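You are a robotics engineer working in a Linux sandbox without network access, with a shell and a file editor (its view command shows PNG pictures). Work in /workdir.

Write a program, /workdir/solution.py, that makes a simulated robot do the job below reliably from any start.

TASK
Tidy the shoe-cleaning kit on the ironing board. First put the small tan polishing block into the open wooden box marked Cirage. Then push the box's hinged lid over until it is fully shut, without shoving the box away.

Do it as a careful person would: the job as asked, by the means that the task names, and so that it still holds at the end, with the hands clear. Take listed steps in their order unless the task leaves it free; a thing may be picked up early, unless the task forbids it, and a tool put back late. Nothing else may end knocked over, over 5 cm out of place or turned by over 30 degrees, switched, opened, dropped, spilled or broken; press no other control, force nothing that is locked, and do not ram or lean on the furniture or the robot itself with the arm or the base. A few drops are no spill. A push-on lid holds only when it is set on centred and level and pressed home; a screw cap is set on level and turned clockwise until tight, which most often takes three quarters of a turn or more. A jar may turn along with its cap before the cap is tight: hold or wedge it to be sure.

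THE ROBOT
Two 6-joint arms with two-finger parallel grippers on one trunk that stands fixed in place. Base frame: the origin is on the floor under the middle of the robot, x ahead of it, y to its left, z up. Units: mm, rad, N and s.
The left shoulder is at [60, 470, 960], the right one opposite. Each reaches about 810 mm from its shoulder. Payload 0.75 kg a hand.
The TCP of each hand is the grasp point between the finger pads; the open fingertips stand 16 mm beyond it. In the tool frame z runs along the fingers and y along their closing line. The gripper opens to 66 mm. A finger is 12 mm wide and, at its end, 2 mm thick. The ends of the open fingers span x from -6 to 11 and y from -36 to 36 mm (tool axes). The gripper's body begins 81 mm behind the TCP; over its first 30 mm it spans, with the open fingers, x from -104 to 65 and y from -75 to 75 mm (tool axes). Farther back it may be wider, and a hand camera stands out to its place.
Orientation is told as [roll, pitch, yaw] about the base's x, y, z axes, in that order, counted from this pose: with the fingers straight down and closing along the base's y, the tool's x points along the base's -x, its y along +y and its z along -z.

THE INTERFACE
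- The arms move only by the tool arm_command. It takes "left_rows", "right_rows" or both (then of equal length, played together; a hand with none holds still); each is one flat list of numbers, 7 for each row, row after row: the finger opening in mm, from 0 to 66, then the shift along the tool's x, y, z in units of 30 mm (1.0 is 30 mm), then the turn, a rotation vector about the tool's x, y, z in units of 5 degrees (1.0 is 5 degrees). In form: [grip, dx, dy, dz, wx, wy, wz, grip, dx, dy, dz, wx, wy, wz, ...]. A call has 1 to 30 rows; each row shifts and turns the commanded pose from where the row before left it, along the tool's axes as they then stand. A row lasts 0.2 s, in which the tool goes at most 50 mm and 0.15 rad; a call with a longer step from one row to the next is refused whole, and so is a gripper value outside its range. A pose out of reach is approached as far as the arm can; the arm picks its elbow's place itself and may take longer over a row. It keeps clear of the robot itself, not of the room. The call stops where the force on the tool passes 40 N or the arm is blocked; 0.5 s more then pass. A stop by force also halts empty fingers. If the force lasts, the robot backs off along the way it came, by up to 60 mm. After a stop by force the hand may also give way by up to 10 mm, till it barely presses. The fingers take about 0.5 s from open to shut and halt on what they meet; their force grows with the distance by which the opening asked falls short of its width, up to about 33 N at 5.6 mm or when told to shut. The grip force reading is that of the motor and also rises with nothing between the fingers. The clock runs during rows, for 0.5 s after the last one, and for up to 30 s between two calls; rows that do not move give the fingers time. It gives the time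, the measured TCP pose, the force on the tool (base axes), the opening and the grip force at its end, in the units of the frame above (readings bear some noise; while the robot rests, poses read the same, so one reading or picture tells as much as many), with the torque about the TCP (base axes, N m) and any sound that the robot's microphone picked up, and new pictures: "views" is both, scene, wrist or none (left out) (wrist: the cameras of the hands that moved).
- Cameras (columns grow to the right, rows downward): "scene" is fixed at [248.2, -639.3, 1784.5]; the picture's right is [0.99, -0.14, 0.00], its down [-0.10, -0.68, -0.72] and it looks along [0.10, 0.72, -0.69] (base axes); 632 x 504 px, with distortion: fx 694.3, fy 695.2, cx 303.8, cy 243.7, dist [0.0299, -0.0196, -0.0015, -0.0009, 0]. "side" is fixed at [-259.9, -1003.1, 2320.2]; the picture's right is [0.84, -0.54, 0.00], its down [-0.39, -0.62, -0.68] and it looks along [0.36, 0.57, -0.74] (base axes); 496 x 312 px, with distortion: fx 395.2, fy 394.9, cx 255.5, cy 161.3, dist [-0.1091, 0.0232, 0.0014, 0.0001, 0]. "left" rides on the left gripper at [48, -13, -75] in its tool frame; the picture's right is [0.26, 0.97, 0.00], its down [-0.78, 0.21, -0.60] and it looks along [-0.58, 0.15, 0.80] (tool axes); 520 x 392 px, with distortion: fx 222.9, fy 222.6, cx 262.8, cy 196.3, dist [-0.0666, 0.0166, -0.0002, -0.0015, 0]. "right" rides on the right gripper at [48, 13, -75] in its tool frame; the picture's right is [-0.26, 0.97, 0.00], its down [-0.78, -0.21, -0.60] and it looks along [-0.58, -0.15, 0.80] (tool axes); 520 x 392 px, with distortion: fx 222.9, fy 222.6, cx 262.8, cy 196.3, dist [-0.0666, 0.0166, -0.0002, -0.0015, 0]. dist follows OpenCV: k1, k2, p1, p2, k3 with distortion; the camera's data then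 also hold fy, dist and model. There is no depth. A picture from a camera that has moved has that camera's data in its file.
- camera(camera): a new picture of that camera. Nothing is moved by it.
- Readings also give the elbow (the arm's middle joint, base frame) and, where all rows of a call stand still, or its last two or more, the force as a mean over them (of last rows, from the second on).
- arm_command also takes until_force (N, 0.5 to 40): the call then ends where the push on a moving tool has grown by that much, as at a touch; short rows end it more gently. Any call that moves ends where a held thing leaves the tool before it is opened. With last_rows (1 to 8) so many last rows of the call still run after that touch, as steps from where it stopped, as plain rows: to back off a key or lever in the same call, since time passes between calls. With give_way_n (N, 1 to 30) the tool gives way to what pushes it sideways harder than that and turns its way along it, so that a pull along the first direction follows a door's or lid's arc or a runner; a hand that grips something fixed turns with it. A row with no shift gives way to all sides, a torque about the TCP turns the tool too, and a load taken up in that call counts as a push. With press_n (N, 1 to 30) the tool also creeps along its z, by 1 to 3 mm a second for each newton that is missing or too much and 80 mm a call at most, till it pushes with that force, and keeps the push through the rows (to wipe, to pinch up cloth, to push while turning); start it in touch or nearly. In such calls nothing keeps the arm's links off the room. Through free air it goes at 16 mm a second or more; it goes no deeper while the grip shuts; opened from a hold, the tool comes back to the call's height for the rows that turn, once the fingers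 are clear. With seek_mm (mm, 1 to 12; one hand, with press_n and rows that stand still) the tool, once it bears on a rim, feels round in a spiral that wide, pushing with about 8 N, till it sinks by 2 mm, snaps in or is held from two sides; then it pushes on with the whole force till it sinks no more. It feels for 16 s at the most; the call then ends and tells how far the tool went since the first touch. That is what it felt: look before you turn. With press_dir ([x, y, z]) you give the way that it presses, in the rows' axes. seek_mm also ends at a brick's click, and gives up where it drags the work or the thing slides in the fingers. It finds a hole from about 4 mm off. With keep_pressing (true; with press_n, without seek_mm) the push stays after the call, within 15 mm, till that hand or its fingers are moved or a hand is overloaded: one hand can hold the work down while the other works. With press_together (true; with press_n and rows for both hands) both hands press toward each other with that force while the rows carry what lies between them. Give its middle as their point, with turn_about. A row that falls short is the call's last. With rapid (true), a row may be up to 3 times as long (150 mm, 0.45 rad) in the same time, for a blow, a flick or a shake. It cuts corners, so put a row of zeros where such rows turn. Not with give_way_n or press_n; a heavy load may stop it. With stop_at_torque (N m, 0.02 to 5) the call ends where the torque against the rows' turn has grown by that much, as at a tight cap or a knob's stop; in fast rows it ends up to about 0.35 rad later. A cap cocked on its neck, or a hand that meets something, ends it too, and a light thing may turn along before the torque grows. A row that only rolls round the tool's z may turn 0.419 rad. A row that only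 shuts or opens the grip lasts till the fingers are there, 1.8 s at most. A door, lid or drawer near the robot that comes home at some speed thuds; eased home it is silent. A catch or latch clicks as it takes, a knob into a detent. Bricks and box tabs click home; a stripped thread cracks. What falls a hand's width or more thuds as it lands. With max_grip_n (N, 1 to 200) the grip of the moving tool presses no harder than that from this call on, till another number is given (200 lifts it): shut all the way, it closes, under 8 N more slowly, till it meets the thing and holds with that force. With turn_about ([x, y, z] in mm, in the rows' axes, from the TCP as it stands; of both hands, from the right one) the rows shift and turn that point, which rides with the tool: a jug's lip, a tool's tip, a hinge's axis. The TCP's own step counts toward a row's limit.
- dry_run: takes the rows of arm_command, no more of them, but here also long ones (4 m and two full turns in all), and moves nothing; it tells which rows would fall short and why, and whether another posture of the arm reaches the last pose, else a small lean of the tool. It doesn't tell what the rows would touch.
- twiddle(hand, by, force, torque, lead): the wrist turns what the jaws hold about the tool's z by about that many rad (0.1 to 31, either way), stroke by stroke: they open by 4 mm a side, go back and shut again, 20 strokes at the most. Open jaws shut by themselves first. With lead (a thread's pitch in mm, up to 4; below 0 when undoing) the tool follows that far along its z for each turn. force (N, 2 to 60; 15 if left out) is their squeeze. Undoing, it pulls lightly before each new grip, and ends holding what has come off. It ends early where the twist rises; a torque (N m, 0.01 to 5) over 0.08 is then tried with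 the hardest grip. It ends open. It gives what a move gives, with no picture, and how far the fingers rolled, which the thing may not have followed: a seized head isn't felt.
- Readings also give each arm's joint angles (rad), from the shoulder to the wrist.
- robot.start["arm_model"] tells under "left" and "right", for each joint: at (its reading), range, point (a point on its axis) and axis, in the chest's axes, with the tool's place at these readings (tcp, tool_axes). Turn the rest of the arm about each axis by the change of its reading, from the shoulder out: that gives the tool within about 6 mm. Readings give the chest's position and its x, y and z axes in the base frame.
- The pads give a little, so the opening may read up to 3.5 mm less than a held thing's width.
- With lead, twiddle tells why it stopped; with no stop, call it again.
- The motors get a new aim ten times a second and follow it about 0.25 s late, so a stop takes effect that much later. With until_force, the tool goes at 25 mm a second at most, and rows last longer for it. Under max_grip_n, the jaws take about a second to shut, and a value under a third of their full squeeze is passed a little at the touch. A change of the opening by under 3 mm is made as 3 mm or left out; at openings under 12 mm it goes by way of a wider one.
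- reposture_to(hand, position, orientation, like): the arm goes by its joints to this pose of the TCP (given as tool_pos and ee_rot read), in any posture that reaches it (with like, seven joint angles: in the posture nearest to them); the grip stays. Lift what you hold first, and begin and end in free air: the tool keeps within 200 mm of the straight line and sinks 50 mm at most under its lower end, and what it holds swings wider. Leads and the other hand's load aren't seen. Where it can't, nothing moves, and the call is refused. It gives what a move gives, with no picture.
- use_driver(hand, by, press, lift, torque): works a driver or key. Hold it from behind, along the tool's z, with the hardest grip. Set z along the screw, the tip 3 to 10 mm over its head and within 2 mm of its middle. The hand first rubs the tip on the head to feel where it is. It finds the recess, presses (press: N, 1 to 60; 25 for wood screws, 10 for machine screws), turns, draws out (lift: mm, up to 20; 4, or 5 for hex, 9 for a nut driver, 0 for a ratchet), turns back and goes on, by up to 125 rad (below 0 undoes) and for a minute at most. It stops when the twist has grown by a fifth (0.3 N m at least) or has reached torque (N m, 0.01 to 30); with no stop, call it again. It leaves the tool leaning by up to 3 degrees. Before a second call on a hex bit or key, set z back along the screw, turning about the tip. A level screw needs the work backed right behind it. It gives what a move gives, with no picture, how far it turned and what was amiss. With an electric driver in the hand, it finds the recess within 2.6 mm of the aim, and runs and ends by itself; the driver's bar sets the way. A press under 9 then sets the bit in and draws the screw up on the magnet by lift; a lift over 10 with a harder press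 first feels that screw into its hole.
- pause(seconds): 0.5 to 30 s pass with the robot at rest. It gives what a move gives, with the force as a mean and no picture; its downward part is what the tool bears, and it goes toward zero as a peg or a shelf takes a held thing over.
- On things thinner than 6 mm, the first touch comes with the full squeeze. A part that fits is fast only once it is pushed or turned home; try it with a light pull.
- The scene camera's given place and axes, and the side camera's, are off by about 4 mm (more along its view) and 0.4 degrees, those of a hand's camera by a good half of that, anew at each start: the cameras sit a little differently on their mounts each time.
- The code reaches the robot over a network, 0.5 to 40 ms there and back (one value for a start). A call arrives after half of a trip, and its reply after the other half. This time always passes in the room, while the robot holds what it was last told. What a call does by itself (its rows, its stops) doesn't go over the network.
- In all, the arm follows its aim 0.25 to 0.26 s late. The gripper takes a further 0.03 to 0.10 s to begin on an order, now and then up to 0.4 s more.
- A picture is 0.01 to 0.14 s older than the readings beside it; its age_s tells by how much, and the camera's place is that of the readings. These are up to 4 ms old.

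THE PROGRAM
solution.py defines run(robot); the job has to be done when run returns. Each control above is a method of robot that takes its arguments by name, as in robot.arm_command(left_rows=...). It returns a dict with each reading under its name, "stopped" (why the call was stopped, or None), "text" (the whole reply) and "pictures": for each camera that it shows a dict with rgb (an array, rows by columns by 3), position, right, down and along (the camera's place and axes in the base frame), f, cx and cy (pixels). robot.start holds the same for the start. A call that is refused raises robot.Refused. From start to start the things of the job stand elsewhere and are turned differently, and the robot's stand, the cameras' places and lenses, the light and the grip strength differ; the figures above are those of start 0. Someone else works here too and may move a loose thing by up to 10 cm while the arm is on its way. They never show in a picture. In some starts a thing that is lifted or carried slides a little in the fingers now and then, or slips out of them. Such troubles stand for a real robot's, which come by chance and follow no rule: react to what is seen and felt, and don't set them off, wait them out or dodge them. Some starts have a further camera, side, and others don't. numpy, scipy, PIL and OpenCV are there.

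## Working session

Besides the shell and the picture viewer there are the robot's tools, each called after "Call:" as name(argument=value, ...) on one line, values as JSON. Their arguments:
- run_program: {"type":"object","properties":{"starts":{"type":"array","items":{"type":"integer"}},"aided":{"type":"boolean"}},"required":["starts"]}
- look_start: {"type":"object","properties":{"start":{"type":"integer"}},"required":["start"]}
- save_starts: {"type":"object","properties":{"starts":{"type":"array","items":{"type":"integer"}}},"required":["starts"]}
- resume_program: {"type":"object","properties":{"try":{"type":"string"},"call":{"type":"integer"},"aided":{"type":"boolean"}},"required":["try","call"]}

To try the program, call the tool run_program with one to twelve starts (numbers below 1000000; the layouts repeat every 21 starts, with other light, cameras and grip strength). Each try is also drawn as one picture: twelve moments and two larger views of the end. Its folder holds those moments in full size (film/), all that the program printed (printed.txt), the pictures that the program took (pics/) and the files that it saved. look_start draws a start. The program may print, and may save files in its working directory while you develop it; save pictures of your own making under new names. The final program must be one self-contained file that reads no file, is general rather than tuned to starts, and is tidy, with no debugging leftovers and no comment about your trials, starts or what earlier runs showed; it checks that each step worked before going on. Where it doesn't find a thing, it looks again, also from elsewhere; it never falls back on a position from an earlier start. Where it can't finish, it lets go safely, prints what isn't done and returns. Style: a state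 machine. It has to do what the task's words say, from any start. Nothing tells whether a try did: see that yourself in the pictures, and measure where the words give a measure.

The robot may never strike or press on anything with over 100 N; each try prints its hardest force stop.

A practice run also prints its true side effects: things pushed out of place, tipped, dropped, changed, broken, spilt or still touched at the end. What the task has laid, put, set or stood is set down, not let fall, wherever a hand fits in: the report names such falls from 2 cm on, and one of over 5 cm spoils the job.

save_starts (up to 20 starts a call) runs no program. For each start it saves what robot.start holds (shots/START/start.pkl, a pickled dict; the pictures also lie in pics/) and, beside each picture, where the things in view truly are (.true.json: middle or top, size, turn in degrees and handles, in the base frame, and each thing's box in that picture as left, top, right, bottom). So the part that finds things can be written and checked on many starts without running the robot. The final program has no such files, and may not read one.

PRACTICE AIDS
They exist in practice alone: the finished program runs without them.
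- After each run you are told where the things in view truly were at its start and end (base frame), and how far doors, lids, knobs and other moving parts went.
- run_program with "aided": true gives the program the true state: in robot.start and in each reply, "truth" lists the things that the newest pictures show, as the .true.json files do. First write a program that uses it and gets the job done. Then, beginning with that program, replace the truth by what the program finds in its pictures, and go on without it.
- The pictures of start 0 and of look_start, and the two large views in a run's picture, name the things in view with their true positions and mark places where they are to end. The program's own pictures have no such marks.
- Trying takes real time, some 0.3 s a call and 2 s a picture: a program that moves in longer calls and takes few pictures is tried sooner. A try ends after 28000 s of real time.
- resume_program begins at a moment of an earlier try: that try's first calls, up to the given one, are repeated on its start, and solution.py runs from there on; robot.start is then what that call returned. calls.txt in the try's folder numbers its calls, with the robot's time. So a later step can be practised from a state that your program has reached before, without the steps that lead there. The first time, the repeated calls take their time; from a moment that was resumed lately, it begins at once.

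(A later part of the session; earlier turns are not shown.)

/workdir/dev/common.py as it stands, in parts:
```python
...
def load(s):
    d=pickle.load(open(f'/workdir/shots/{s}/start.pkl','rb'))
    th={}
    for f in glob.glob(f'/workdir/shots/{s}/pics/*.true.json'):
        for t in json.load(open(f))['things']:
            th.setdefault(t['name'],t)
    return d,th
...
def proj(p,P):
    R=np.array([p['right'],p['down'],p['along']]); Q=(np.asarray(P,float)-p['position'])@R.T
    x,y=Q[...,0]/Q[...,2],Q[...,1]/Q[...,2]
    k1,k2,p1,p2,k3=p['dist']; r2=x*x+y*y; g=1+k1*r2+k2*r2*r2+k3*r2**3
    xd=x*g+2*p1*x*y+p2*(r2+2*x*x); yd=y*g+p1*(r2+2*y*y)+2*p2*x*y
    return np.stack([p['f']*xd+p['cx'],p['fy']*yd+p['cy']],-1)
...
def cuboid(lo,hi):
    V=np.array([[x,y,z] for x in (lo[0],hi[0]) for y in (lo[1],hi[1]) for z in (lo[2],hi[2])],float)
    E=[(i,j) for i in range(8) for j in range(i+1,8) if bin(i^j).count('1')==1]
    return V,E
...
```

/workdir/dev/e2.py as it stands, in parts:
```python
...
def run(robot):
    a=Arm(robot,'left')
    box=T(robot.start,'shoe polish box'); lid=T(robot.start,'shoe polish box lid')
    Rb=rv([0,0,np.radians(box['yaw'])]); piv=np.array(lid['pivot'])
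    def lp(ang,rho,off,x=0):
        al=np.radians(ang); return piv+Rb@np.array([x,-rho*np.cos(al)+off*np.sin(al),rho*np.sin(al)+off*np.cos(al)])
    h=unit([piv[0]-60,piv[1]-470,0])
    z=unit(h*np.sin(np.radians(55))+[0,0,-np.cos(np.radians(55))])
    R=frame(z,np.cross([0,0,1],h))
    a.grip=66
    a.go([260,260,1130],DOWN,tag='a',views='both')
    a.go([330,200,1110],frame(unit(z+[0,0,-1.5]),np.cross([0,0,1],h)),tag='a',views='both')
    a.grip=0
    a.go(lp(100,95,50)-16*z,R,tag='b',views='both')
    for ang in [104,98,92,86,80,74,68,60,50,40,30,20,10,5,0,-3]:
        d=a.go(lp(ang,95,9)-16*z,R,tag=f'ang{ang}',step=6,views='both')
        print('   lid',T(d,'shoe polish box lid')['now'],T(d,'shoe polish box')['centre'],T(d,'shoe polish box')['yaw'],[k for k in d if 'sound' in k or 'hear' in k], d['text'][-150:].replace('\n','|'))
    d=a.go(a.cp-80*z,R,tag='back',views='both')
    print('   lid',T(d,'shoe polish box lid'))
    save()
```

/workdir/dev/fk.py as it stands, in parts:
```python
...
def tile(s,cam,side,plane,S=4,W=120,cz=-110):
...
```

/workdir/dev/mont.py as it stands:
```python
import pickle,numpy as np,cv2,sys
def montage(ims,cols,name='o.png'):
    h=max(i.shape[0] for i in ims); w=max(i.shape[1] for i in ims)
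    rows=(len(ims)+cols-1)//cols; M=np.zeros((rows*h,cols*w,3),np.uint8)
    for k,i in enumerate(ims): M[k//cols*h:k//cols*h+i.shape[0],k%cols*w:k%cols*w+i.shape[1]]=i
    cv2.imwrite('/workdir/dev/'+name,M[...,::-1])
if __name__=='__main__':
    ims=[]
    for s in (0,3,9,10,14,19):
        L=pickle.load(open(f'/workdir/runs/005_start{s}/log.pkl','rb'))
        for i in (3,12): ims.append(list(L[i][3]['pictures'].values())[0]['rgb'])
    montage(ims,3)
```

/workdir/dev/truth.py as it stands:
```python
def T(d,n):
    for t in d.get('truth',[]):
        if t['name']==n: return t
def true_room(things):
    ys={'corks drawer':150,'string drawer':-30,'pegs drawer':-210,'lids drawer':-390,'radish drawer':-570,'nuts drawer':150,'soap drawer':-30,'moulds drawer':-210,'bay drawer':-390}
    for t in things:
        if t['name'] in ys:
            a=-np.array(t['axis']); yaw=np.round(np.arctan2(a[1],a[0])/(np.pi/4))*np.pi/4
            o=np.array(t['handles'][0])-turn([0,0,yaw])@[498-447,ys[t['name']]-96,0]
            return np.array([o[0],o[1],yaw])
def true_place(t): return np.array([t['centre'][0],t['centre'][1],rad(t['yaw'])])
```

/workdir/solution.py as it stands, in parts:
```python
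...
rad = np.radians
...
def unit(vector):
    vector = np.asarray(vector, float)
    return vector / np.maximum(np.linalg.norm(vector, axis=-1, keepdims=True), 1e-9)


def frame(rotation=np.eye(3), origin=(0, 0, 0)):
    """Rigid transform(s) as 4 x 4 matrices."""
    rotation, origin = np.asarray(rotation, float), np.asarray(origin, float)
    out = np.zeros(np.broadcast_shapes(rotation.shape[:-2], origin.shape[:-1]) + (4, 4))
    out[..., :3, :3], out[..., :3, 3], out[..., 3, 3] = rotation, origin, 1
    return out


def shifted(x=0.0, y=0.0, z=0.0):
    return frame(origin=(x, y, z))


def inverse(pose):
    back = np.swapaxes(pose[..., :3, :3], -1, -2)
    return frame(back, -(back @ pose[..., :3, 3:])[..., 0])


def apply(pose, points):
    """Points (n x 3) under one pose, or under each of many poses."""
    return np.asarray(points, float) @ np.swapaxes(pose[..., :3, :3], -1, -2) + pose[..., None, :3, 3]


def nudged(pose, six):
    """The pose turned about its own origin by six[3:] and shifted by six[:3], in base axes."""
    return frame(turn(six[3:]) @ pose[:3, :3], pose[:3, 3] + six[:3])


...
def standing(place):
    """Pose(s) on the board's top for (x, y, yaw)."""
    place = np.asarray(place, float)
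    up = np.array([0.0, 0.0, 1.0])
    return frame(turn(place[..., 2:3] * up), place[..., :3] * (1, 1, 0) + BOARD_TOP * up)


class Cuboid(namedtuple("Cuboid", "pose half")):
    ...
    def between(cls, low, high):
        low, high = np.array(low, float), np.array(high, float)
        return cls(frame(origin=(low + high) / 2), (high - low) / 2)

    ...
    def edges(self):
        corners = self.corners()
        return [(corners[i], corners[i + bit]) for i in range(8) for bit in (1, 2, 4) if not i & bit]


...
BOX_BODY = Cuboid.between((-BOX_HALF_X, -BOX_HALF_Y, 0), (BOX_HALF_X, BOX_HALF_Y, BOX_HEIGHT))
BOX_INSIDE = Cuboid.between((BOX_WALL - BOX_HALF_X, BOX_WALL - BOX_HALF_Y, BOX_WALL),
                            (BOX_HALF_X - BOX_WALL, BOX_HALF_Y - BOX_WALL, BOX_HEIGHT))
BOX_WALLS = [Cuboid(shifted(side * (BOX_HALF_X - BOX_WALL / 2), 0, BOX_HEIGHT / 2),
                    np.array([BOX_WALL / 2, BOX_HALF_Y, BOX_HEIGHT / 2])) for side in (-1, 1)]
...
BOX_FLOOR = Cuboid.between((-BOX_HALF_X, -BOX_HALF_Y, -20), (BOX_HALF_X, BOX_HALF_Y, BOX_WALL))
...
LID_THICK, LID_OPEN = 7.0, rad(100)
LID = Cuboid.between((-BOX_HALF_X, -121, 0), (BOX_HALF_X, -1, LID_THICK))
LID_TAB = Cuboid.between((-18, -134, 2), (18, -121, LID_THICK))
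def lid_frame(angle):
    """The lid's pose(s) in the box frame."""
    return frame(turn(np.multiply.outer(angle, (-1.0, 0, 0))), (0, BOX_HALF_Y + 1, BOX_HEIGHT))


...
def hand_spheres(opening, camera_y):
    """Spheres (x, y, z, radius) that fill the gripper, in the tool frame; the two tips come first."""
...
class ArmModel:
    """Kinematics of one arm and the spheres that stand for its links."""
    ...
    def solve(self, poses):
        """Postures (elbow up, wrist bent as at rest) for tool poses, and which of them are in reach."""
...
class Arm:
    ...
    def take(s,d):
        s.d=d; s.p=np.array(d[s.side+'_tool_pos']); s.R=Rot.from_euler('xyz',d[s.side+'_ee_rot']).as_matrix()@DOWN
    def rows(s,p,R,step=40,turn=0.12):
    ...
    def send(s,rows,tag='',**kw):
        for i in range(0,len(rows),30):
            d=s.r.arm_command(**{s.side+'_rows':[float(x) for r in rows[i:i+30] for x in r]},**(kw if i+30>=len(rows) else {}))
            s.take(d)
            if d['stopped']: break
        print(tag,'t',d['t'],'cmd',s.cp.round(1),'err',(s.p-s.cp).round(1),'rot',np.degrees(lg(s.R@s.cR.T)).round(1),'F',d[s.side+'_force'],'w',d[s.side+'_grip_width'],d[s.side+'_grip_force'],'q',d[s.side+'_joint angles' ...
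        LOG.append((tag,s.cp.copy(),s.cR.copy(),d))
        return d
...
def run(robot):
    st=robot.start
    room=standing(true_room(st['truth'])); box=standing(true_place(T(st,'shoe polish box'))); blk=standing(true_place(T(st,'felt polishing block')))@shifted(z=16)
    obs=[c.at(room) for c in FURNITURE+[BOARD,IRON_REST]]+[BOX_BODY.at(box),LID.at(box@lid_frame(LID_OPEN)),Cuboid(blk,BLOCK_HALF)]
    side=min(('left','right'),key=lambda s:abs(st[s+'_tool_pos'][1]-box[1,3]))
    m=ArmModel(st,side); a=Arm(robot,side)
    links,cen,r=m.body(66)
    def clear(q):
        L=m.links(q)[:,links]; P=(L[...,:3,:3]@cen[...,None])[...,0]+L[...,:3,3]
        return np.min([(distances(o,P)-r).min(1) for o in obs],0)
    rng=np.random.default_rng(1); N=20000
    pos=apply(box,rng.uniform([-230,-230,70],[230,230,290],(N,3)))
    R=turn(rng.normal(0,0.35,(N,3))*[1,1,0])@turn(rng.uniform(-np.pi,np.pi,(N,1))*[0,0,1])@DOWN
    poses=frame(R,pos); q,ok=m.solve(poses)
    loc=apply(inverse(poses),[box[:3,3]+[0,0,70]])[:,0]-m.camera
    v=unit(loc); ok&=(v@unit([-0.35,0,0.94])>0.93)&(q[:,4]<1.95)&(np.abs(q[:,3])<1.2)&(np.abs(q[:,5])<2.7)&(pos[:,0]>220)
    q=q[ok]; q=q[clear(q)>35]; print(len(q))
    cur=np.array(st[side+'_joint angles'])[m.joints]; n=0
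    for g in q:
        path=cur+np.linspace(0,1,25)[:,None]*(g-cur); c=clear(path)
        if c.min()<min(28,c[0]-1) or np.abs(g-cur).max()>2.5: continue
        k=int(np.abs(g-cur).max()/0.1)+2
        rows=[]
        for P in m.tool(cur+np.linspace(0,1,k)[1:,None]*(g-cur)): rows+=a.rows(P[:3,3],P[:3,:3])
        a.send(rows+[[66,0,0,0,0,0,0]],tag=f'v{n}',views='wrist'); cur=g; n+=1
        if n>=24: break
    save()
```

View /workdir/dev/o.png

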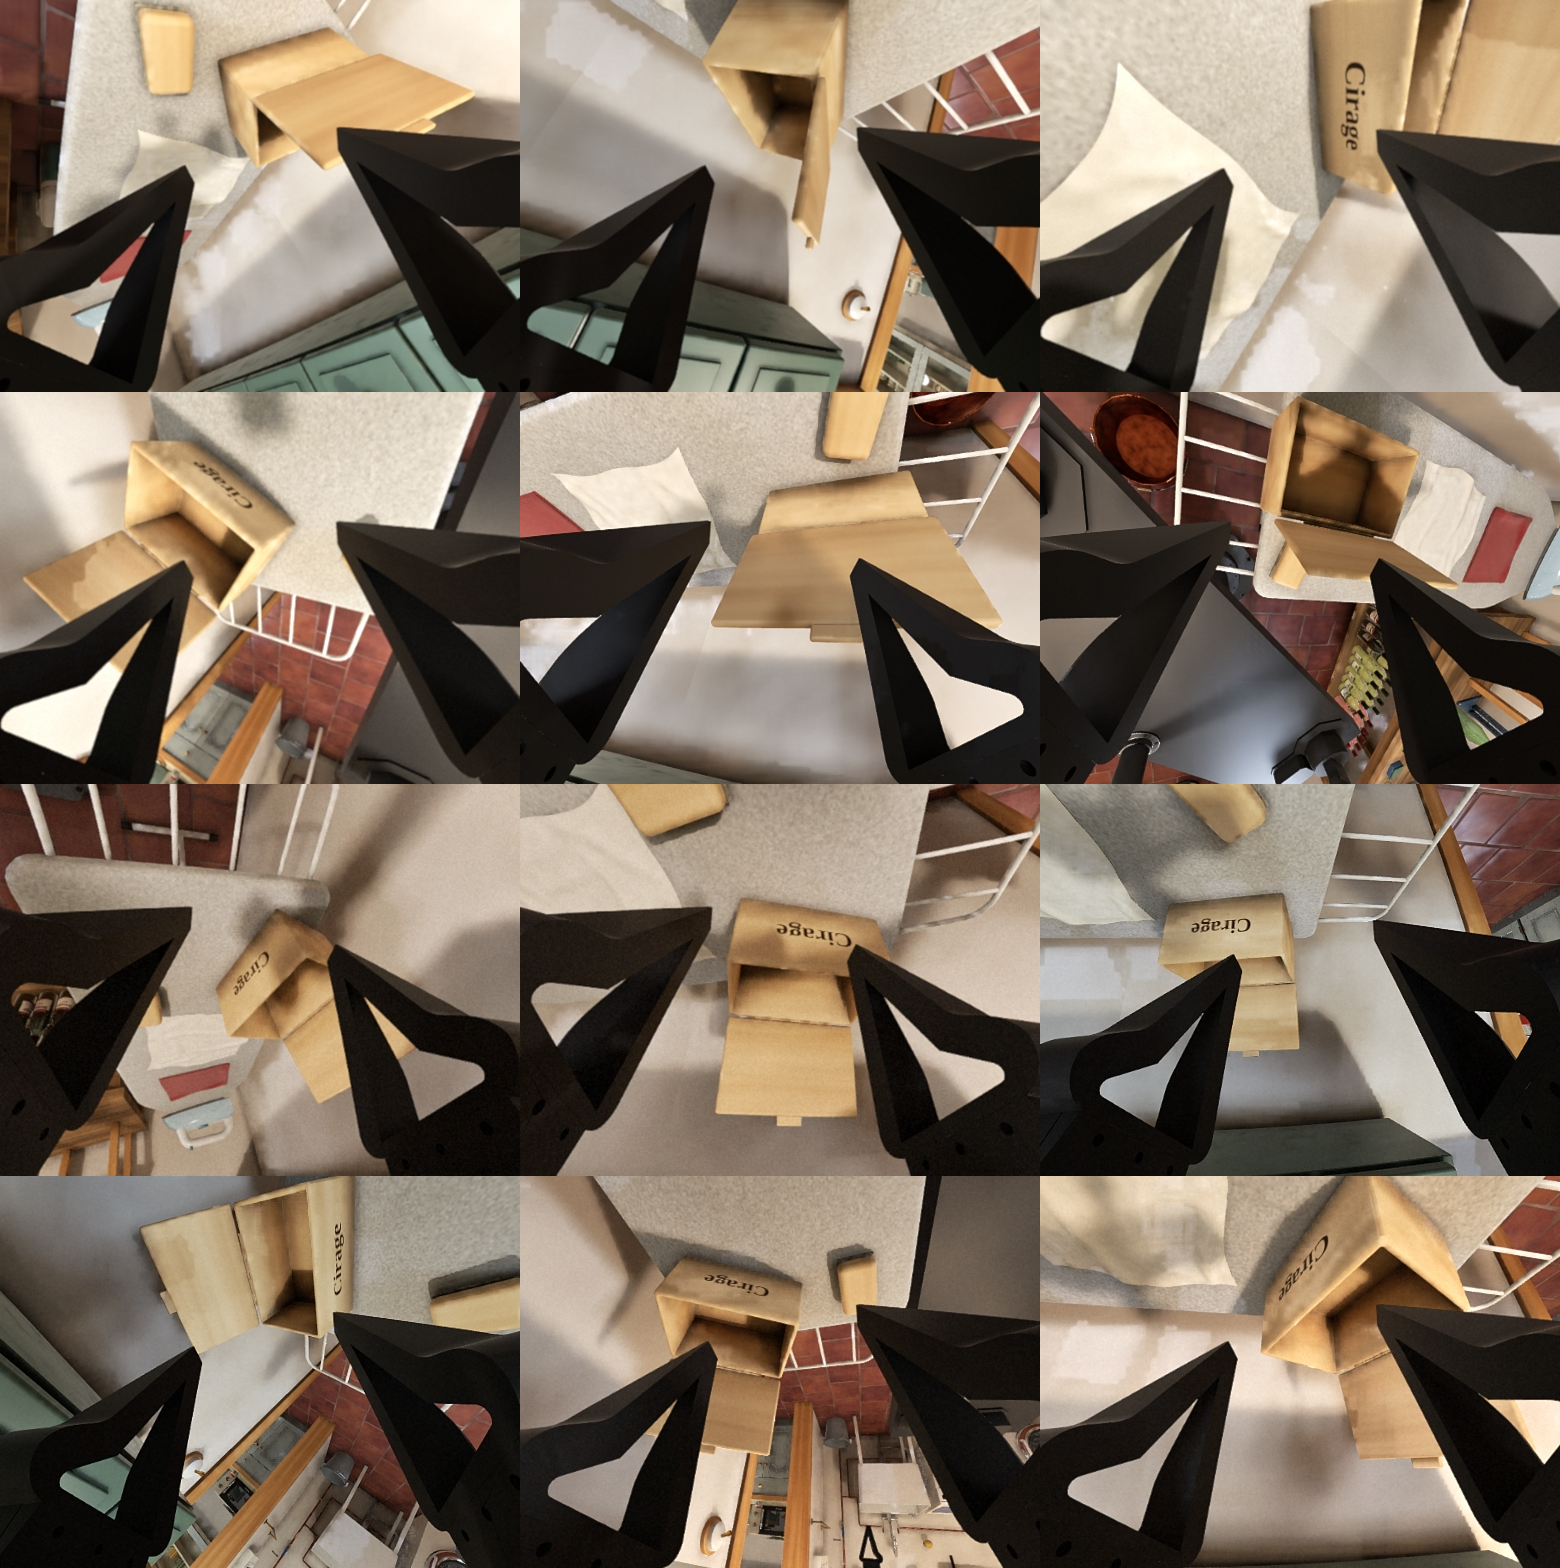

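```bash
cd /workdir/dev; cat > m2.py <<'E'
from common import *
from mont import montage
ims=[]
for s in range(21):
    d,th=load(s); im=cv2.resize(d['pictures']['scene']['rgb'],(380,300),interpolation=cv2.INTER_AREA)
    cv2.putText(im,str(s),(5,20),0,0.7,(0,255,255),2); ims.append(im)
montage(ims,5)
E
python m2.py
```

```text
(no output)
```

View /workdir/dev/o.png

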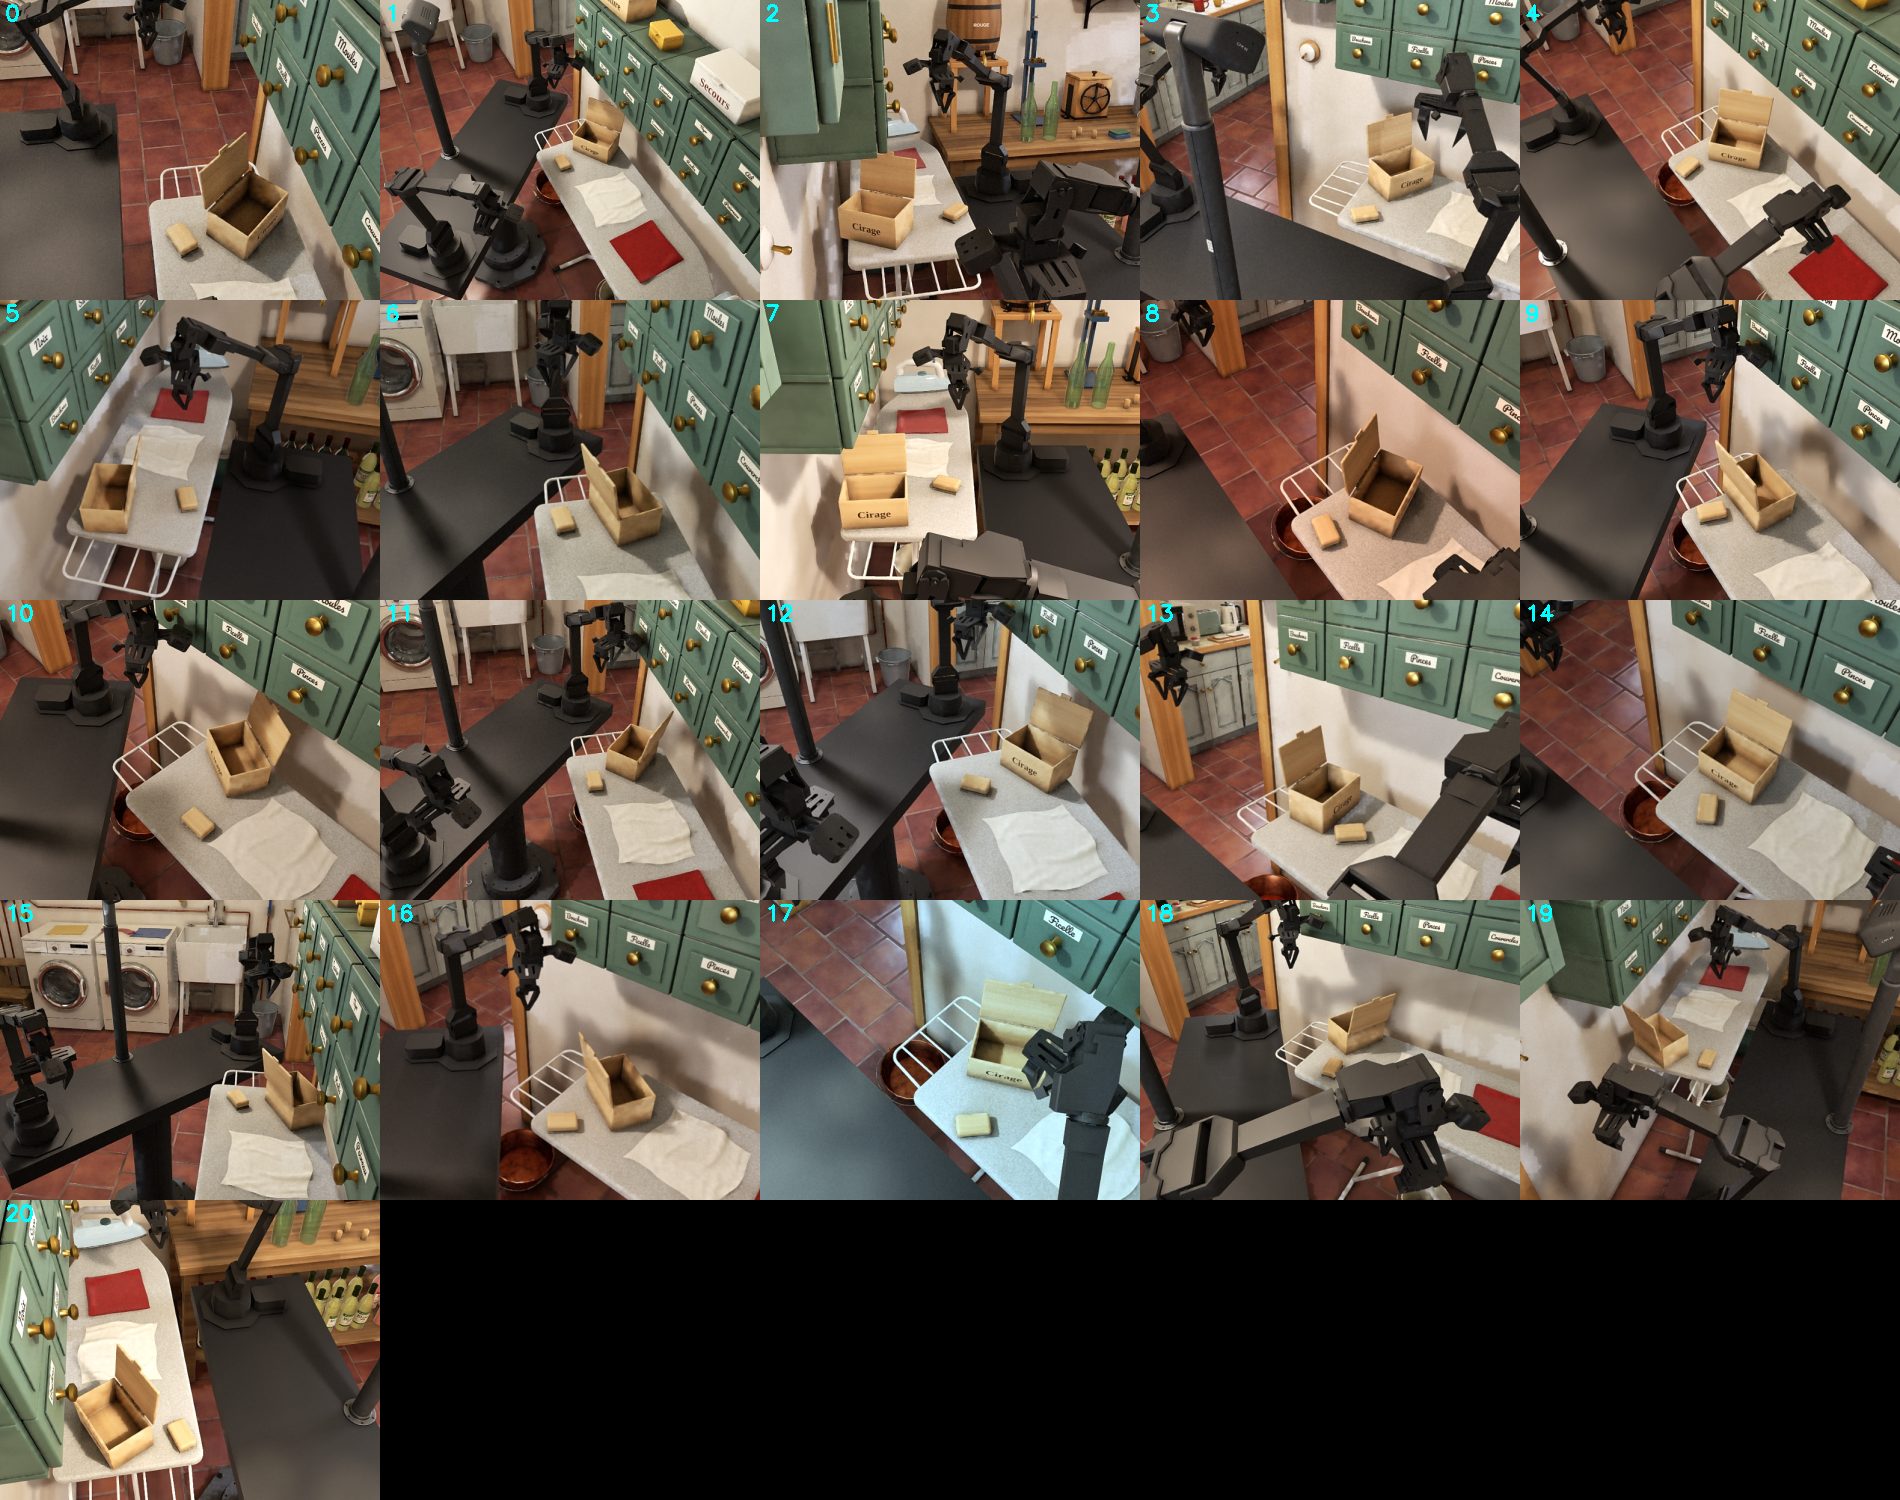

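```bash
cd /workdir/dev; cat > src/b_see.py <<'E'


# ---------------------------------------------------------------------------- pictures


def ramp(value, zero, one):
    return np.clip((value - zero) / (one - zero), 0, 1)


class Picture:
    """A picture freed of lens distortion, split into colour layers, with the robot masked out.

    pose is the camera's best known pose; doubt tells how far it may be off, as a nudge of pivot.
    """

    BORDER = 20

    def __init__(self, data, pose, pivot, doubt, robot_spheres):
        self.pose, self.pivot, self.doubt = pose, pivot, np.asarray(doubt, float)
        rgb = np.asarray(data["rgb"], np.float32)
        lens = np.array([[data["f"], 0, data["cx"]], [0, data.get("fy", data["f"]), data["cy"]], [0, 0, 1]])
        self.focal, self.centre = np.diag(lens)[:2], lens[:2, 2] + self.BORDER
        self.size = (rgb.shape[1] + 2 * self.BORDER, rgb.shape[0] + 2 * self.BORDER)
        ideal = lens.copy()
        ideal[:2, 2] = self.centre
        maps = cv2.initUndistortRectifyMap(lens, np.array(data.get("dist", np.zeros(5)), float), None, ideal,
                                           self.size, cv2.CV_32FC1)
        self.seen = cv2.remap(np.ones(rgb.shape[:2], np.float32), *maps, cv2.INTER_NEAREST)
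        self.seen *= self._free_of(robot_spheres)
        self.layers = self._colour_layers(cv2.remap(rgb, *maps, cv2.INTER_LINEAR, borderMode=cv2.BORDER_REPLICATE))

    def _free_of(self, spheres):
        columns, rows = np.meshgrid(np.arange(1, self.size[0], 3), np.arange(1, self.size[1], 3))
        rays = self.rays(np.stack([columns, rows], axis=-1)).astype(np.float32)
        offsets = spheres[:, :3] - self.pose[:3, 3]
        tangents = np.sum(offsets ** 2, axis=1) - spheres[:, 3] ** 2
        outside = tangents > 100
        hit = np.any(rays @ offsets[outside].T.astype(np.float32) > np.sqrt(tangents[outside]), axis=-1)
        return cv2.resize(np.float32(~hit), self.size, interpolation=cv2.INTER_NEAREST)

    def _colour_layers(self, rgb):
        logs = np.log(cv2.GaussianBlur(rgb, (0, 0), 0.8) + 6)
        light, red, yellow = logs.mean(axis=2), logs[..., 0] - logs[..., 1], logs[..., 1] - logs[..., 2]
        white = self._white(light[self.seen > 0], red[self.seen > 0], yellow[self.seen > 0])
        light, red, yellow = light - white[0], red - white[1], yellow - white[2]
        shade = np.clip(-light, 0, 1.5)
        tan = (ramp(yellow - 0.12 * shade, 0.04, 0.2) * ramp(yellow - 0.8 * red, -0.06, 0.04)
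               * ramp(red, -0.1, -0.03) * ramp(light, -2.4, -1.9))
        green = ramp(red, -0.04, -0.16) * ramp(light, -2.2, -1.7)
        pale = ramp(light, -1.1, -0.4) * ramp(red, 0.45, 0.25) * (1 - green)
        return {name: np.float32(layer) for name, layer in
                (("light", light), ("tan", tan), ("green", green), ("pale", pale))}

    @staticmethod
    def _white(light, red, yellow):
        """The commonest bright colour, which is that of the wall and the board's cover."""
        bright = (light > np.percentile(light, 50)) & (light < 5.5)
        counts, bins, _ = np.histogram2d(red[bright], yellow[bright], 80, [(-0.4, 0.4)] * 2)
        peak = np.unravel_index(cv2.GaussianBlur(counts, (0, 0), 1.5).argmax(), counts.shape)
        tint = bins[list(peak)] + 0.005
        return np.median(light[bright & (np.hypot(red - tint[0], yellow - tint[1]) < 0.04)]), *tint

    def nudged_pose(self, six):
        return nudged(self.pivot, six) @ inverse(self.pivot) @ self.pose

    def rays(self, pixels):
        flat = (pixels - self.centre) / self.focal
        return unit(np.concatenate([flat, np.ones_like(flat[..., :1])], axis=-1)) @ self.pose[:3, :3].T

    def project(self, points, pose=None):
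        """Pixels of points; what lies behind the camera lands far outside the picture."""
        pose = self.pose if pose is None else pose
        local = (points - pose[:3, 3]) @ pose[:3, :3]
        return local[..., :2] / np.maximum(local[..., 2:], 0.01) * self.focal + self.centre

    def read(self, layer, pixels):
        """A layer's values at pixels (n x m x 2), zero outside the picture."""
        pixels = np.float32(np.clip(pixels, -9, 9999))
        return np.vstack([cv2.remap(layer, part, None, cv2.INTER_LINEAR)
                          for part in np.array_split(pixels, 1 + len(pixels) // 30000)])

    def silhouette(self, parts, pose=None):
        """Where these (body, pose) pairs lie in the picture."""
        pose = self.pose if pose is None else pose
        mask = np.zeros(self.size[::-1], np.uint8)
        for body, body_pose in parts:
            for hull in body.hulls:
                points = apply(body_pose, hull)
                points = points[(points - pose[:3, 3]) @ pose[:3, 2] > 5]
                if len(points) > 2:
                    corners = cv2.convexHull(np.int32(self.project(points, pose) * 4))
                    cv2.fillConvexPoly(mask, corners, 1, shift=2)
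        return mask


# ---------------------------------------------------------------------------- fitting shapes to pictures


def along(edges, step):
    """Points along edges, their ends left out, and the edges' directions at them."""
    points, directions = [], []
    for start, end in edges:
        count = max(1, round(np.linalg.norm(end - start) / step))
        points.append(start + (np.arange(count)[:, None] + 0.5) / count * (end - start))
        directions.append(np.tile(unit(end - start), (count, 1)))
    return np.vstack(points), np.vstack(directions)


class Body:
    """A rigid shape of one colour: its outer cuboids, what blocks the view, and the edges to look for."""

    def __init__(self, colour, outer, step, solids=None, edges=None):
        self.colour, self.solids = colour, solids or outer
        self.hulls = [np.vstack([cuboid.corners(), along(cuboid.edges(), 4 * step)[0]]) for cuboid in outer]
        self.points, self.directions = along(edges or [edge for cuboid in outer for edge in cuboid.edges()], step)


def hidden(points, eye, parts):
    """Which points one of the (body, pose) pairs hides from the eye."""
    blocked = np.zeros(len(points), bool)
    for body, pose in parts:
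        for solid in body.solids:
            back = inverse(pose @ solid.pose)
            start = apply(back, [eye])
            way = apply(back, points) - start
            way[np.abs(way) < 1e-6] = 1e-6
            near, far = (-(solid.half - 0.3) - start) / way, (solid.half - 0.3 - start) / way
            enter, leave = np.minimum(near, far).max(axis=1), np.maximum(near, far).min(axis=1)
            blocked |= (enter < leave) & (enter < 1) & (leave > 0)
    return blocked


def edge_points(parts):
    return np.vstack([apply(pose, body.points) for body, pose in parts])


def match_edges(picture, pose, parts, others, blur):
    """For the parts' visible edge points: index, normal, offset to the picture's edge, trust and weight."""
    points = edge_points(parts)
    directions = np.vstack([body.directions @ part_pose[:3, :3].T for body, part_pose in parts])
    colours = np.concatenate([[body.colour] * len(body.points) for body, _ in parts])
    pixels = picture.project(points, pose)
    index = np.flatnonzero((picture.read(picture.seen, pixels[:, None])[:, 0] > 0.99)
                           & ~hidden(points, pose[:3, 3], parts + others))
    if len(index) < 2:
        return index[:0], np.zeros((0, 2)), np.zeros(0), np.zeros(0), np.zeros(0)
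    pixels, colours = pixels[index], colours[index]
    tangents = unit(picture.project(points[index] + directions[index], pose) - pixels)
    normals = tangents[:, ::-1] * (1, -1)
    spacing = np.linalg.norm(np.gradient(pixels, axis=0), axis=1)

    reach = int(2.5 * blur) + 2
    steps = np.arange(-reach, reach + 1)
    across = pixels[:, None] + steps[:, None] * normals[:, None]

    def slope(layer):
        profile = sum(picture.read(layer, across + shift * tangents[:, None]) for shift in (-1.5, 0, 1.5)) / 3
        return np.gradient(profile, axis=1)

    strength = np.minimum(np.abs(slope(picture.layers["light"])) / 0.12, 1) ** 2 * 0.3
    for colour in set(colours):
        mask = picture.silhouette([part for part in parts + others if part[0].colour == colour], pose)
        sides = picture.read(np.float32(mask), pixels[:, None] + [[-2.5], [2.5]] * normals[:, None])
        outward = np.round(sides[:, 0] - sides[:, 1])
        outline = (colours == colour) & (outward != 0)
        strength[outline] = (np.maximum(-slope(picture.layers[colour]) * outward[:, None] / 0.2, 0) ** 2)[outline]
    seen = picture.read(picture.seen, across) > 0.99
    votes = strength * seen * np.exp(-0.5 * (steps / blur) ** 2)
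    total = votes.sum(axis=1)
    return (index, normals, votes @ steps / (total + 1e-6), total / (total + 0.3),
            np.minimum(spacing / 4, 1) * seen.mean(axis=1) ** 2)


Fit = namedtuple("Fit", "values nudges support length")


def fit(pictures, parts_at, guess, spread, others=(), blurs=(6, 6, 4, 4, 3, 2, 2, 1.5, 1.2, 1.2)):
    """Moves a shape, and each camera within its doubt, till the shape's edges lie on those in the pictures.

    parts_at(values) gives (body, pose) pairs; spread tells how far each value may leave the guess.
    The result holds the values, each camera's nudge, and in each picture how many edge points
    are in view (length) and how many of them found an edge (support).
    """
    count, others = len(guess), list(others)
    scale = np.concatenate([spread] + [picture.doubt for picture in pictures])
    change = np.zeros(len(scale))
    for blur in blurs:
        values, nudges = guess + (change * scale)[:count], (change * scale)[count:].reshape(-1, 6)
        parts = parts_at(values)
        points = edge_points(parts)
        varied = [edge_points(parts_at(values + 0.01 * step)) for step in np.diag(spread)]
        normal, right, support, length = np.eye(len(scale)), -change, [], []
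        for number, picture in enumerate(pictures):
            pose = picture.nudged_pose(nudges[number])
            index, normals, offsets, trust, weight = match_edges(picture, pose, parts, others, blur)
            moved = [picture.project(other[index], pose) for other in varied]
            moved += [picture.project(points[index], picture.nudged_pose(nudges[number] + 0.01 * step))
                      for step in np.diag(picture.doubt)]
            jacobian = np.zeros((len(scale), len(index)))
            jacobian[np.r_[:count, count + 6 * number:count + 6 * number + 6]] = np.sum(
                (np.array(moved) - picture.project(points[index], pose)) * normals, axis=-1) / 0.01
            weighted = jacobian * trust * weight / (1.5 * blur) ** 2
            normal, right = normal + weighted @ jacobian.T, right + weighted @ offsets
            support.append(trust @ weight)
            length.append(weight.sum())
        change = change + np.linalg.solve(normal, right)
    change = change * scale
    return Fit(guess + change[:count], change[count:].reshape(-1, 6), np.array(support), np.array(length))
E
cat > build.py <<'E'
import glob
def source(files=None):
    return ''.join(open(f).read() for f in sorted(glob.glob('/workdir/dev/src/*.py')) if files is None or f.split('/')[-1][0] in files)
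if __name__=='__main__':
    open('/workdir/solution.py','w').write(source())
E
cat > t_hand.py <<'E'
import pickle,sys,time
from build import source
exec(source('abd')); exec(open('truth.py').read())
from common import load
from mont import montage
np.set_printoptions(precision=2,suppress=True,linewidth=200)
DOWN=np.diag([-1.,1,-1])
BOX=Body('tan',[BOX_BODY],6,BOX_WALLS+[BOX_FLOOR],BOX_BODY.edges()+BOX_INSIDE.edges())
LIDB=Body('tan',[LID,LID_TAB],6)
BLK=Body('tan',[Cuboid.between((-39,-24,-8),(39,24,15))],5)
def tool_of(d,side): return frame(Rotation.from_euler('xyz',d[side+'_ee_rot']).as_matrix()@DOWN,d[side+'_tool_pos'])
def cam_of(p): return frame(np.array([p['right'],p['down'],p['along']]).T,p['position'])
def show(pic,data,pose,parts,S=1,col=(0,255,0)):
    lens=np.array([[data['f'],0,data['cx']],[0,data['fy'],data['cy']],[0,0,1]]); ideal=lens.copy(); ideal[:2,2]=pic.centre
    maps=cv2.initUndistortRectifyMap(lens,np.array(data['dist'],float),None,ideal,pic.size,cv2.CV_32FC1)
    im=cv2.remap(data['rgb'],*maps,cv2.INTER_LINEAR); im[...,2][pic.seen==0]=np.maximum(im[...,2][pic.seen==0],70)
    im=cv2.resize(im,None,fx=S,fy=S,interpolation=cv2.INTER_CUBIC)
    P=edge_points(parts); P=P[~hidden(P,pose[:3,3],parts)]
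    for u,v in (pic.project(P,pose)+.5)*S-.5:
        if abs(u)<5000 and abs(v)<5000: cv2.circle(im,(int(u*4),int(v*4)),4,col,-1,cv2.LINE_AA,2)
    return im
def views(s):
    st,th=load(s); L=pickle.load(open(f'/workdir/runs/005_start{s}/log.pkl','rb'))
    side=list(L[0][3]['pictures'])[0]; m=ArmModel(st,side); room=standing(true_room(st_truth(th)))
    for tag,cp,cR,d in L:
        data=d['pictures'][side]; tool=tool_of(d,side)
        h=hand_spheres(66,m.camera[1])[:30]; sp=np.c_[apply(tool,h[:,:3]),h[:,3]+3]
        pic=Picture(data,cam_of(data),tool,[8,8,8,.06,.06,.06],sp)
        yield m,side,d,data,tool,pic
def st_truth(th): return list(th.values())
if __name__=='__main__':
  out=[]
  for s in (0,3,9,10,14,19):
    ims=[]
    for i,(m,side,d,data,tool,pic) in enumerate(views(s)):
        b=T(d,'shoe polish box'); k=T(d,'felt polishing block'); l=T(d,'shoe polish box lid')
        if not b: continue
        box=standing(true_place(b)); ang=rad(l['now']) if l else LID_OPEN
        parts=[(BOX,box),(LIDB,box@lid_frame(ang))]
        if k: parts.append((BLK,standing(true_place(k))@shifted(z=16)))
        t=time.time()
        f=fit([pic],lambda v:parts,np.zeros(0),np.zeros(0),blurs=(12,12,9,9,6,6,4,4,3,3,2,2,1.5,1.2,1.2))
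        n=f.nudges[0]; q=np.array(d[side+'_joint angles'])[m.joints]
        print(s,i,n[:3],np.degrees(n[3:]),'tool',n[:3]@tool[:3,:3],np.degrees(n[3:]@tool[:3,:3]),f.support.round(),f.length.round(),round(time.time()-t,2))
        out.append((s,i,side,q,tool,n,f.support[0],f.length[0],np.array(d[side+'_force'])))
        ims.append(show(pic,data,pic.nudged_pose(n),parts))
    montage(ims[:12],4,f'h{s}.png')
  pickle.dump(out,open('nudges.pkl','wb'))
E
python t_hand.py | head -75
```

```text
0 0 [-1.7   0.11 -5.85] [-1.42 -1.42  1.05] tool [3.68 2.52 4.14] [ 0.6   0.88 -2.  ] [242.] [355.] 0.05
0 1 [ 5.51 -2.33 -4.34] [-1.55 -0.07  1.28] tool [-0.13 -5.72  4.68] [ 0.34  1.05 -1.68] [143.] [201.] 0.04
0 2 [6.64 0.89 3.1 ] [-0.81 -1.12  1.27] tool [-7.13  1.86 -0.41] [ 0.23 -0.79 -1.69] [213.] [348.] 0.05
0 3 [8.96 0.21 5.02] [-1.03 -0.32  0.93] tool [-7.42  7.01  1.17] [-0.03 -0.46 -1.34] [216.] [348.] 0.05
0 4 [2.71 1.77 4.07] [-1.01 -1.15  2.24] tool [-5.06  0.19 -1.21] [-0.37 -1.46 -2.25] [224.] [341.] 0.05
0 5 [ 7.01  2.64 -3.61] [-0.09 -1.19  1.79] tool [-3.67 -2.87  6.89] [ 0.87 -1.24 -1.53] [197.] [316.] 0.05
0 6 [ 3.32 -1.97  0.66] [ 0.27 -1.09  0.65] tool [ 3.24 -2.    0.91] [ 1.21  0.02 -0.47] [234.] [351.] 0.05
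0 7 [-3.87  1.33 -5.58] [-1.67 -1.12  1.31] tool [-0.63  5.31  4.38] [-1.11  0.98 -1.89] [277.] [366.] 0.05
0 8 [ 1.03  4.5  -1.04] [-2.52 -1.02  1.58] tool [-0.73 -3.32  3.29] [-1.63  0.38 -2.66] [320.] [499.] 0.05
0 9 [ 2.41  1.02 -4.06] [-0.27 -1.34  1.36] tool [0.11 0.44 4.81] [ 1.04  0.2  -1.61] [236.] [338.] 0.05
0 10 [ 3.38  0.75 -5.01] [-0.51 -1.35  0.86] tool [-1.32 -2.39  5.44] [ 0.95 -0.51 -1.29] [229.] [330.] 0.05
0 11 [ 3.97 -4.79 -2.07] [-0.41 -0.12  1.5 ] tool [-6.08 -2.18  1.17] [ 0.24  0.44 -1.48] [108.] [180.] 0.04
0 12 [3.14 1.87 4.35] [-0.87 -1.57  1.62] tool [-4.99 -2.56 -0.9 ] [ 0.75 -1.34 -1.87] [196.] [328.] 0.05
0 13 [ 4.36 -1.64 -2.82] [-1.   -1.65  0.84] tool [-3.79  1.42  3.64] [-0.87 -1.03 -1.62] [259.] [397.] 0.05
0 14 [3.95 1.04 0.85] [-0.83 -1.64  0.39] tool [-3.44 -2.1   1.05] [ 1.53 -0.7  -0.84] [260.] [395.] 0.05
0 15 [7.05 0.1  4.9 ] [-0.91  0.19  1.3 ] tool [-8.08  2.24 -1.83] [ 0.44  0.32 -1.5 ] [129.] [214.] 0.04
0 16 [9.2  0.53 4.84] [-0.86  0.19  0.88] tool [-5.07  8.98 -1.4 ] [ 0.51 -0.28 -1.1 ] [187.] [276.] 0.04
0 17 [ 4.22  2.2  -3.89] [-0.24 -1.72  1.  ] tool [ 0.13 -0.41  6.14] [ 0.55 -1.2  -1.51] [189.] [288.] 0.05
0 18 [7.14 1.01 0.28] [-1.14 -1.14  0.81] tool [-7.01  0.68  1.57] [ 0.94 -1.05 -1.13] [197.] [329.] 0.05
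0 19 [8.09 0.39 3.89] [-0.22 -0.2   0.71] tool [-8.72  2.14 -0.11] [-0.16 -0.25 -0.71] [174.] [271.] 0.04
0 20 [6.57 3.14 8.8 ] [-0.88 -0.11  1.56] tool [-10.44   4.52  -0.99] [-0.46  0.24 -1.72] [176.] [270.] 0.04
0 21 [ 2.48 -1.3  -1.95] [-0.17 -1.43  0.43] tool [ 0.3  -2.24  2.56] [ 1.35 -0.53 -0.39] [314.] [470.] 0.05
0 22 [6.28 3.44 1.72] [-1.85 -0.93  1.04] tool [-3.31  6.38  1.61] [ 0.91 -1.12 -1.82] [155.] [251.] 0.04
0 23 [ 5.75 -2.    1.13] [-0.92 -1.23  1.31] tool [-5.05  3.44  1.03] [-0.66 -0.86 -1.7 ] [221.] [368.] 0.05
3 0 [-1.75  7.25 -0.67] [0.1  0.96 1.45] tool [-3.49  6.57  0.85] [-0.85  0.61 -1.39] [291.] [468.] 0.06
3 1 [-2.83 -3.8  -2.56] [1.02 1.05 2.95] tool [-1.27 -4.2   3.12] [-0.59  1.47 -2.89] [159.] [255.] 0.04
3 2 [-1.97  4.58 -5.68] [-0.97  1.47  1.28] tool [4.97 4.72 3.17] [ 0.85  0.67 -1.89] [124.] [215.] 0.04
3 3 [ 0.57 -0.62  1.69] [-0.11 -0.94 -0.13] tool [-1.    0.92 -1.31] [-0.34 -0.75 -0.49] [101.] [141.] 0.04
3 4 [-0.88 -1.94 -5.72] [0.41 1.46 2.1 ] tool [-2.44  2.68  4.91] [ 0.49 -1.59 -1.98] [203.] [374.] 0.05
3 5 [-5.06  1.39 -4.51] [ 1.81 -0.3   1.2 ] tool [-0.12  5.63  4.03] [-0.06 -1.95 -1.  ] [235.] [367.] 0.05
3 6 [-0.15 -4.03 -9.18] [0.55 0.12 1.07] tool [7.19 4.2  5.59] [-0.65 -0.97 -0.29] [227.] [368.] 0.05
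3 7 [-2.45  2.37  1.9 ] [ 1.68 -1.72 -0.57] tool [-3.31  2.02  0.45] [ 1.84 -1.38 -0.91] [239.] [362.] 0.05
3 8 [-0.91  0.29 -2.55] [ 1.94 -0.54  1.53] tool [ 0.68 -0.39  2.61] [-1.71 -0.31 -1.83] [146.] [249.] 0.04
3 9 [-0.51  2.53 -2.07] [0.06 1.02 1.38] tool [-2.49  0.39  2.13] [-0.95 -0.91 -1.1 ] [192.] [342.] 0.05
3 10 [-0.6  -0.88  0.31] [ 0.31 -1.51 -0.17] tool [ 0.27  0.33 -1.02] [ 1.39  0.06 -0.68] [222.] [330.] 0.05
3 11 [-3.18  0.84 -4.79] [ 0.89 -1.53  0.22] tool [-0.01  5.26  2.47] [ 1.55 -0.83 -0.34] [193.] [334.] 0.05
3 12 [-0.9   3.38 -2.81] [-0.93  2.11  1.02] tool [-3.92  1.32  1.75] [-2.01 -0.09 -1.52] [214.] [365.] 0.05
3 13 [-0.93  3.43 -4.2 ] [-0.14 -0.43  1.25] tool [ 2.88 -0.24  4.68] [-0.17  0.26 -1.29] [209.] [373.] 0.05
3 14 [-0.61  6.69 -2.31] [-0.52  0.09  0.5 ] tool [3.02 5.4  3.51] [ 0.52 -0.   -0.5 ] [153.] [278.] 0.04
3 15 [ 0.52 -2.75 -5.55] [-0.02  1.9   1.94] tool [ 0.61 -0.94  6.12] [-0.1   1.23 -2.42] [238.] [378.] 0.05
3 16 [-0.34  0.59 -7.33] [-0.06  1.08  0.54] tool [2.89 2.26 6.38] [-0.28  0.93 -0.72] [179.] [262.] 0.05
3 17 [ 1.33  3.79 -7.35] [-2.92  0.69 -0.08] tool [5.65 1.77 5.92] [ 2.15 -0.79 -1.93] [109.] [216.] 0.04
3 18 [ 0.24 -2.02  5.34] [-1.16  2.79  0.54] tool [-3.46  1.42 -4.32] [ 2.14  2.18 -0.3 ] [160.] [236.] 0.04
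3 19 [-2.55  0.2  -4.4 ] [-0.12  0.31  0.97] tool [4.17 1.32 2.6 ] [-0.46  0.24 -0.89] [138.] [225.] 0.04
3 20 [1.69 4.24 5.09] [-0.06 -1.21  0.62] tool [ 6.79  0.54 -0.6 ] [-0.44  0.19 -1.27] [179.] [284.] 0.04
3 21 [-2.54  2.97 -0.97] [ 1.15 -1.99 -0.32] tool [ 3.03 -0.87  2.5 ] [-2.08 -0.29 -0.98] [198.] [323.] 0.04
3 22 [ 1.54  6.29 -3.15] [-1.05  0.77  1.02] tool [-5.46  1.12  4.56] [-1.01  0.28 -1.28] [221.] [424.] 0.05
3 23 [ 1.58  3.28 -3.21] [-1.19  1.54  0.94] tool [-2.96  1.9   3.34] [-1.13  1.01 -1.53] [235.] [435.] 0.05
9 0 [-3.9  -3.79 -2.53] [-3.55  2.8   2.18] tool [-3.65 -4.71  0.69] [ 2.31 -1.91 -4.03] [297.] [473.] 0.06
9 1 [-0.46 -4.52  0.57] [-4.41  2.71  2.07] tool [ 1.02 -4.24  1.4 ] [ 2.31  1.04 -4.96] [177.] [301.] 0.05
9 2 [-0.61  0.94 -2.33] [-3.03  4.04  1.92] tool [-0.2   2.31  1.15] [-1.45  2.61 -4.5 ] [216.] [310.] 0.05
9 3 [-3.12  2.28 -1.42] [-2.98  3.29  1.39] tool [2.76 3.05 0.31] [ 1.23  3.96 -2.1 ] [156.] [219.] 0.04
9 4 [-4.67  2.9  -5.74] [-2.85  4.03  1.65] tool [-0.26  7.93  0.5 ] [-2.78  2.11 -3.86] [233.] [386.] 0.05
9 5 [-7.15 -0.77 -4.1 ] [-2.82  3.22  2.49] tool [ 6.34 -5.2   1.17] [ 3.34  1.94 -3.08] [228.] [356.] 0.05
9 6 [-4.16 -0.24 -2.54] [-3.89  3.46  1.98] tool [ 4.24 -2.11 -1.19] [ 1.62  1.29 -5.17] [196.] [291.] 0.05
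9 7 [-3.38 -0.33 -0.48] [-2.24  4.26  1.83] tool [ 1.52  2.91 -1.01] [-3.44  2.67 -2.75] [220.] [341.] 0.05
9 8 [-0.18  1.81 -0.28] [-3.29  4.34  2.5 ] tool [-0.43  1.77  0.21] [ 1.23  5.   -3.06] [183.] [285.] 0.04
9 9 [ 0.61 -2.26  5.39] [-5.08  0.61  2.62] tool [-4.75 -2.55 -2.34] [ 1.76 -2.67 -4.79] [202.] [284.] 0.05
9 10 [-4.53  0.42 -6.38] [-3.35  2.41  2.18] tool [-5.72 -4.08  3.49] [ 0.74 -3.81 -2.59] [204.] [335.] 0.05
9 11 [-7.18  0.11 -4.83] [-2.98  3.03  2.25] tool [ 5.53 -6.58  0.96] [ 3.51  0.83 -3.19] [264.] [394.] 0.05
9 12 [-6.2  -0.67 -4.23] [-3.78  2.62  2.06] tool [-5.87 -4.6   1.04] [ 0.08 -3.69 -3.42] [281.] [437.] 0.05
9 13 [-5.07 -2.26 -3.11] [-2.98  3.52  2.71] tool [ 5.45 -2.95  1.45] [ 2.4   3.05 -3.67] [201.] [322.] 0.05
9 14 [-4.57  3.48 -3.57] [-3.17  3.35  2.37] tool [1.   5.98 3.  ] [-2.    4.32 -2.05] [115.] [157.] 0.04
9 15 [-4.32  0.01 -2.09] [-2.29  3.1   2.42] tool [ 4.04 -2.35  1.06] [ 3.24  2.89 -1.36] [184.] [308.] 0.05
9 16 [-3.59  1.78 -7.54] [-2.83  2.94  2.17] tool [ 5.56 -5.04  4.08] [ 3.31  1.6  -2.79] [290.] [444.] 0.05
9 17 [-0.49  3.12 -2.84] [-2.42  3.46  1.14] tool [2.47 1.88 2.9 ] [ 2.41  3.43 -1.25] [152.] [215.] 0.04
9 18 [-4.66 -4.27  2.41] [-3.98  1.92  1.92] tool [-3.04 -5.65 -2.15] [ 2.45 -2.8  -3.05] [287.] [419.] 0.05
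9 19 [-7.53  2.29 -5.51] [-3.3   2.63  1.8 ] tool [-6.03 -7.36  1.33] [ 0.07 -3.45 -3.03] [253.] [356.] 0.05
9 20 [-3.79 -1.23 -4.18] [-2.58  3.27  2.13] tool [ 2.78 -4.7   1.88] [ 3.39  1.54 -2.83] [294.] [449.] 0.05
9 21 [-0.1   9.05 -0.13] [-4.08  4.52  2.61] tool [-7.74  3.18  3.46] [-4.21  4.73 -1.92] [77.] [109.] 0.03
9 22 [ 0.21  3.77 -4.28] [-3.21  3.31  2.59] tool [-2.6   2.84  4.22] [-3.4   2.21 -3.4 ] [156.] [238.] 0.04
9 23 [-3.6  -1.9   0.53] [-2.55  3.98  3.03] tool [ 3.93 -0.5  -1.07] [ 0.4   4.32 -3.56] [167.] [254.] 0.04
10 0 [-4.82  3.77 -0.94] [ 2.66 -0.59 -2.27] tool [-0.7  -5.76 -2.16] [0.52 0.9  3.39] [215.] [333.] 0.05
10 1 [0.12 1.94 0.13] [ 4.11  0.24 -1.53] tool [ 0.92  1.7  -0.21] [-1.41  1.67  3.81] [227.] [387.] 0.05
10 2 [0.59 6.03 1.78] [ 3.21  1.1  -2.82] tool [-3.08  5.45 -0.85] [-1.52  0.43  4.12] [199.] [282.] 0.04
```

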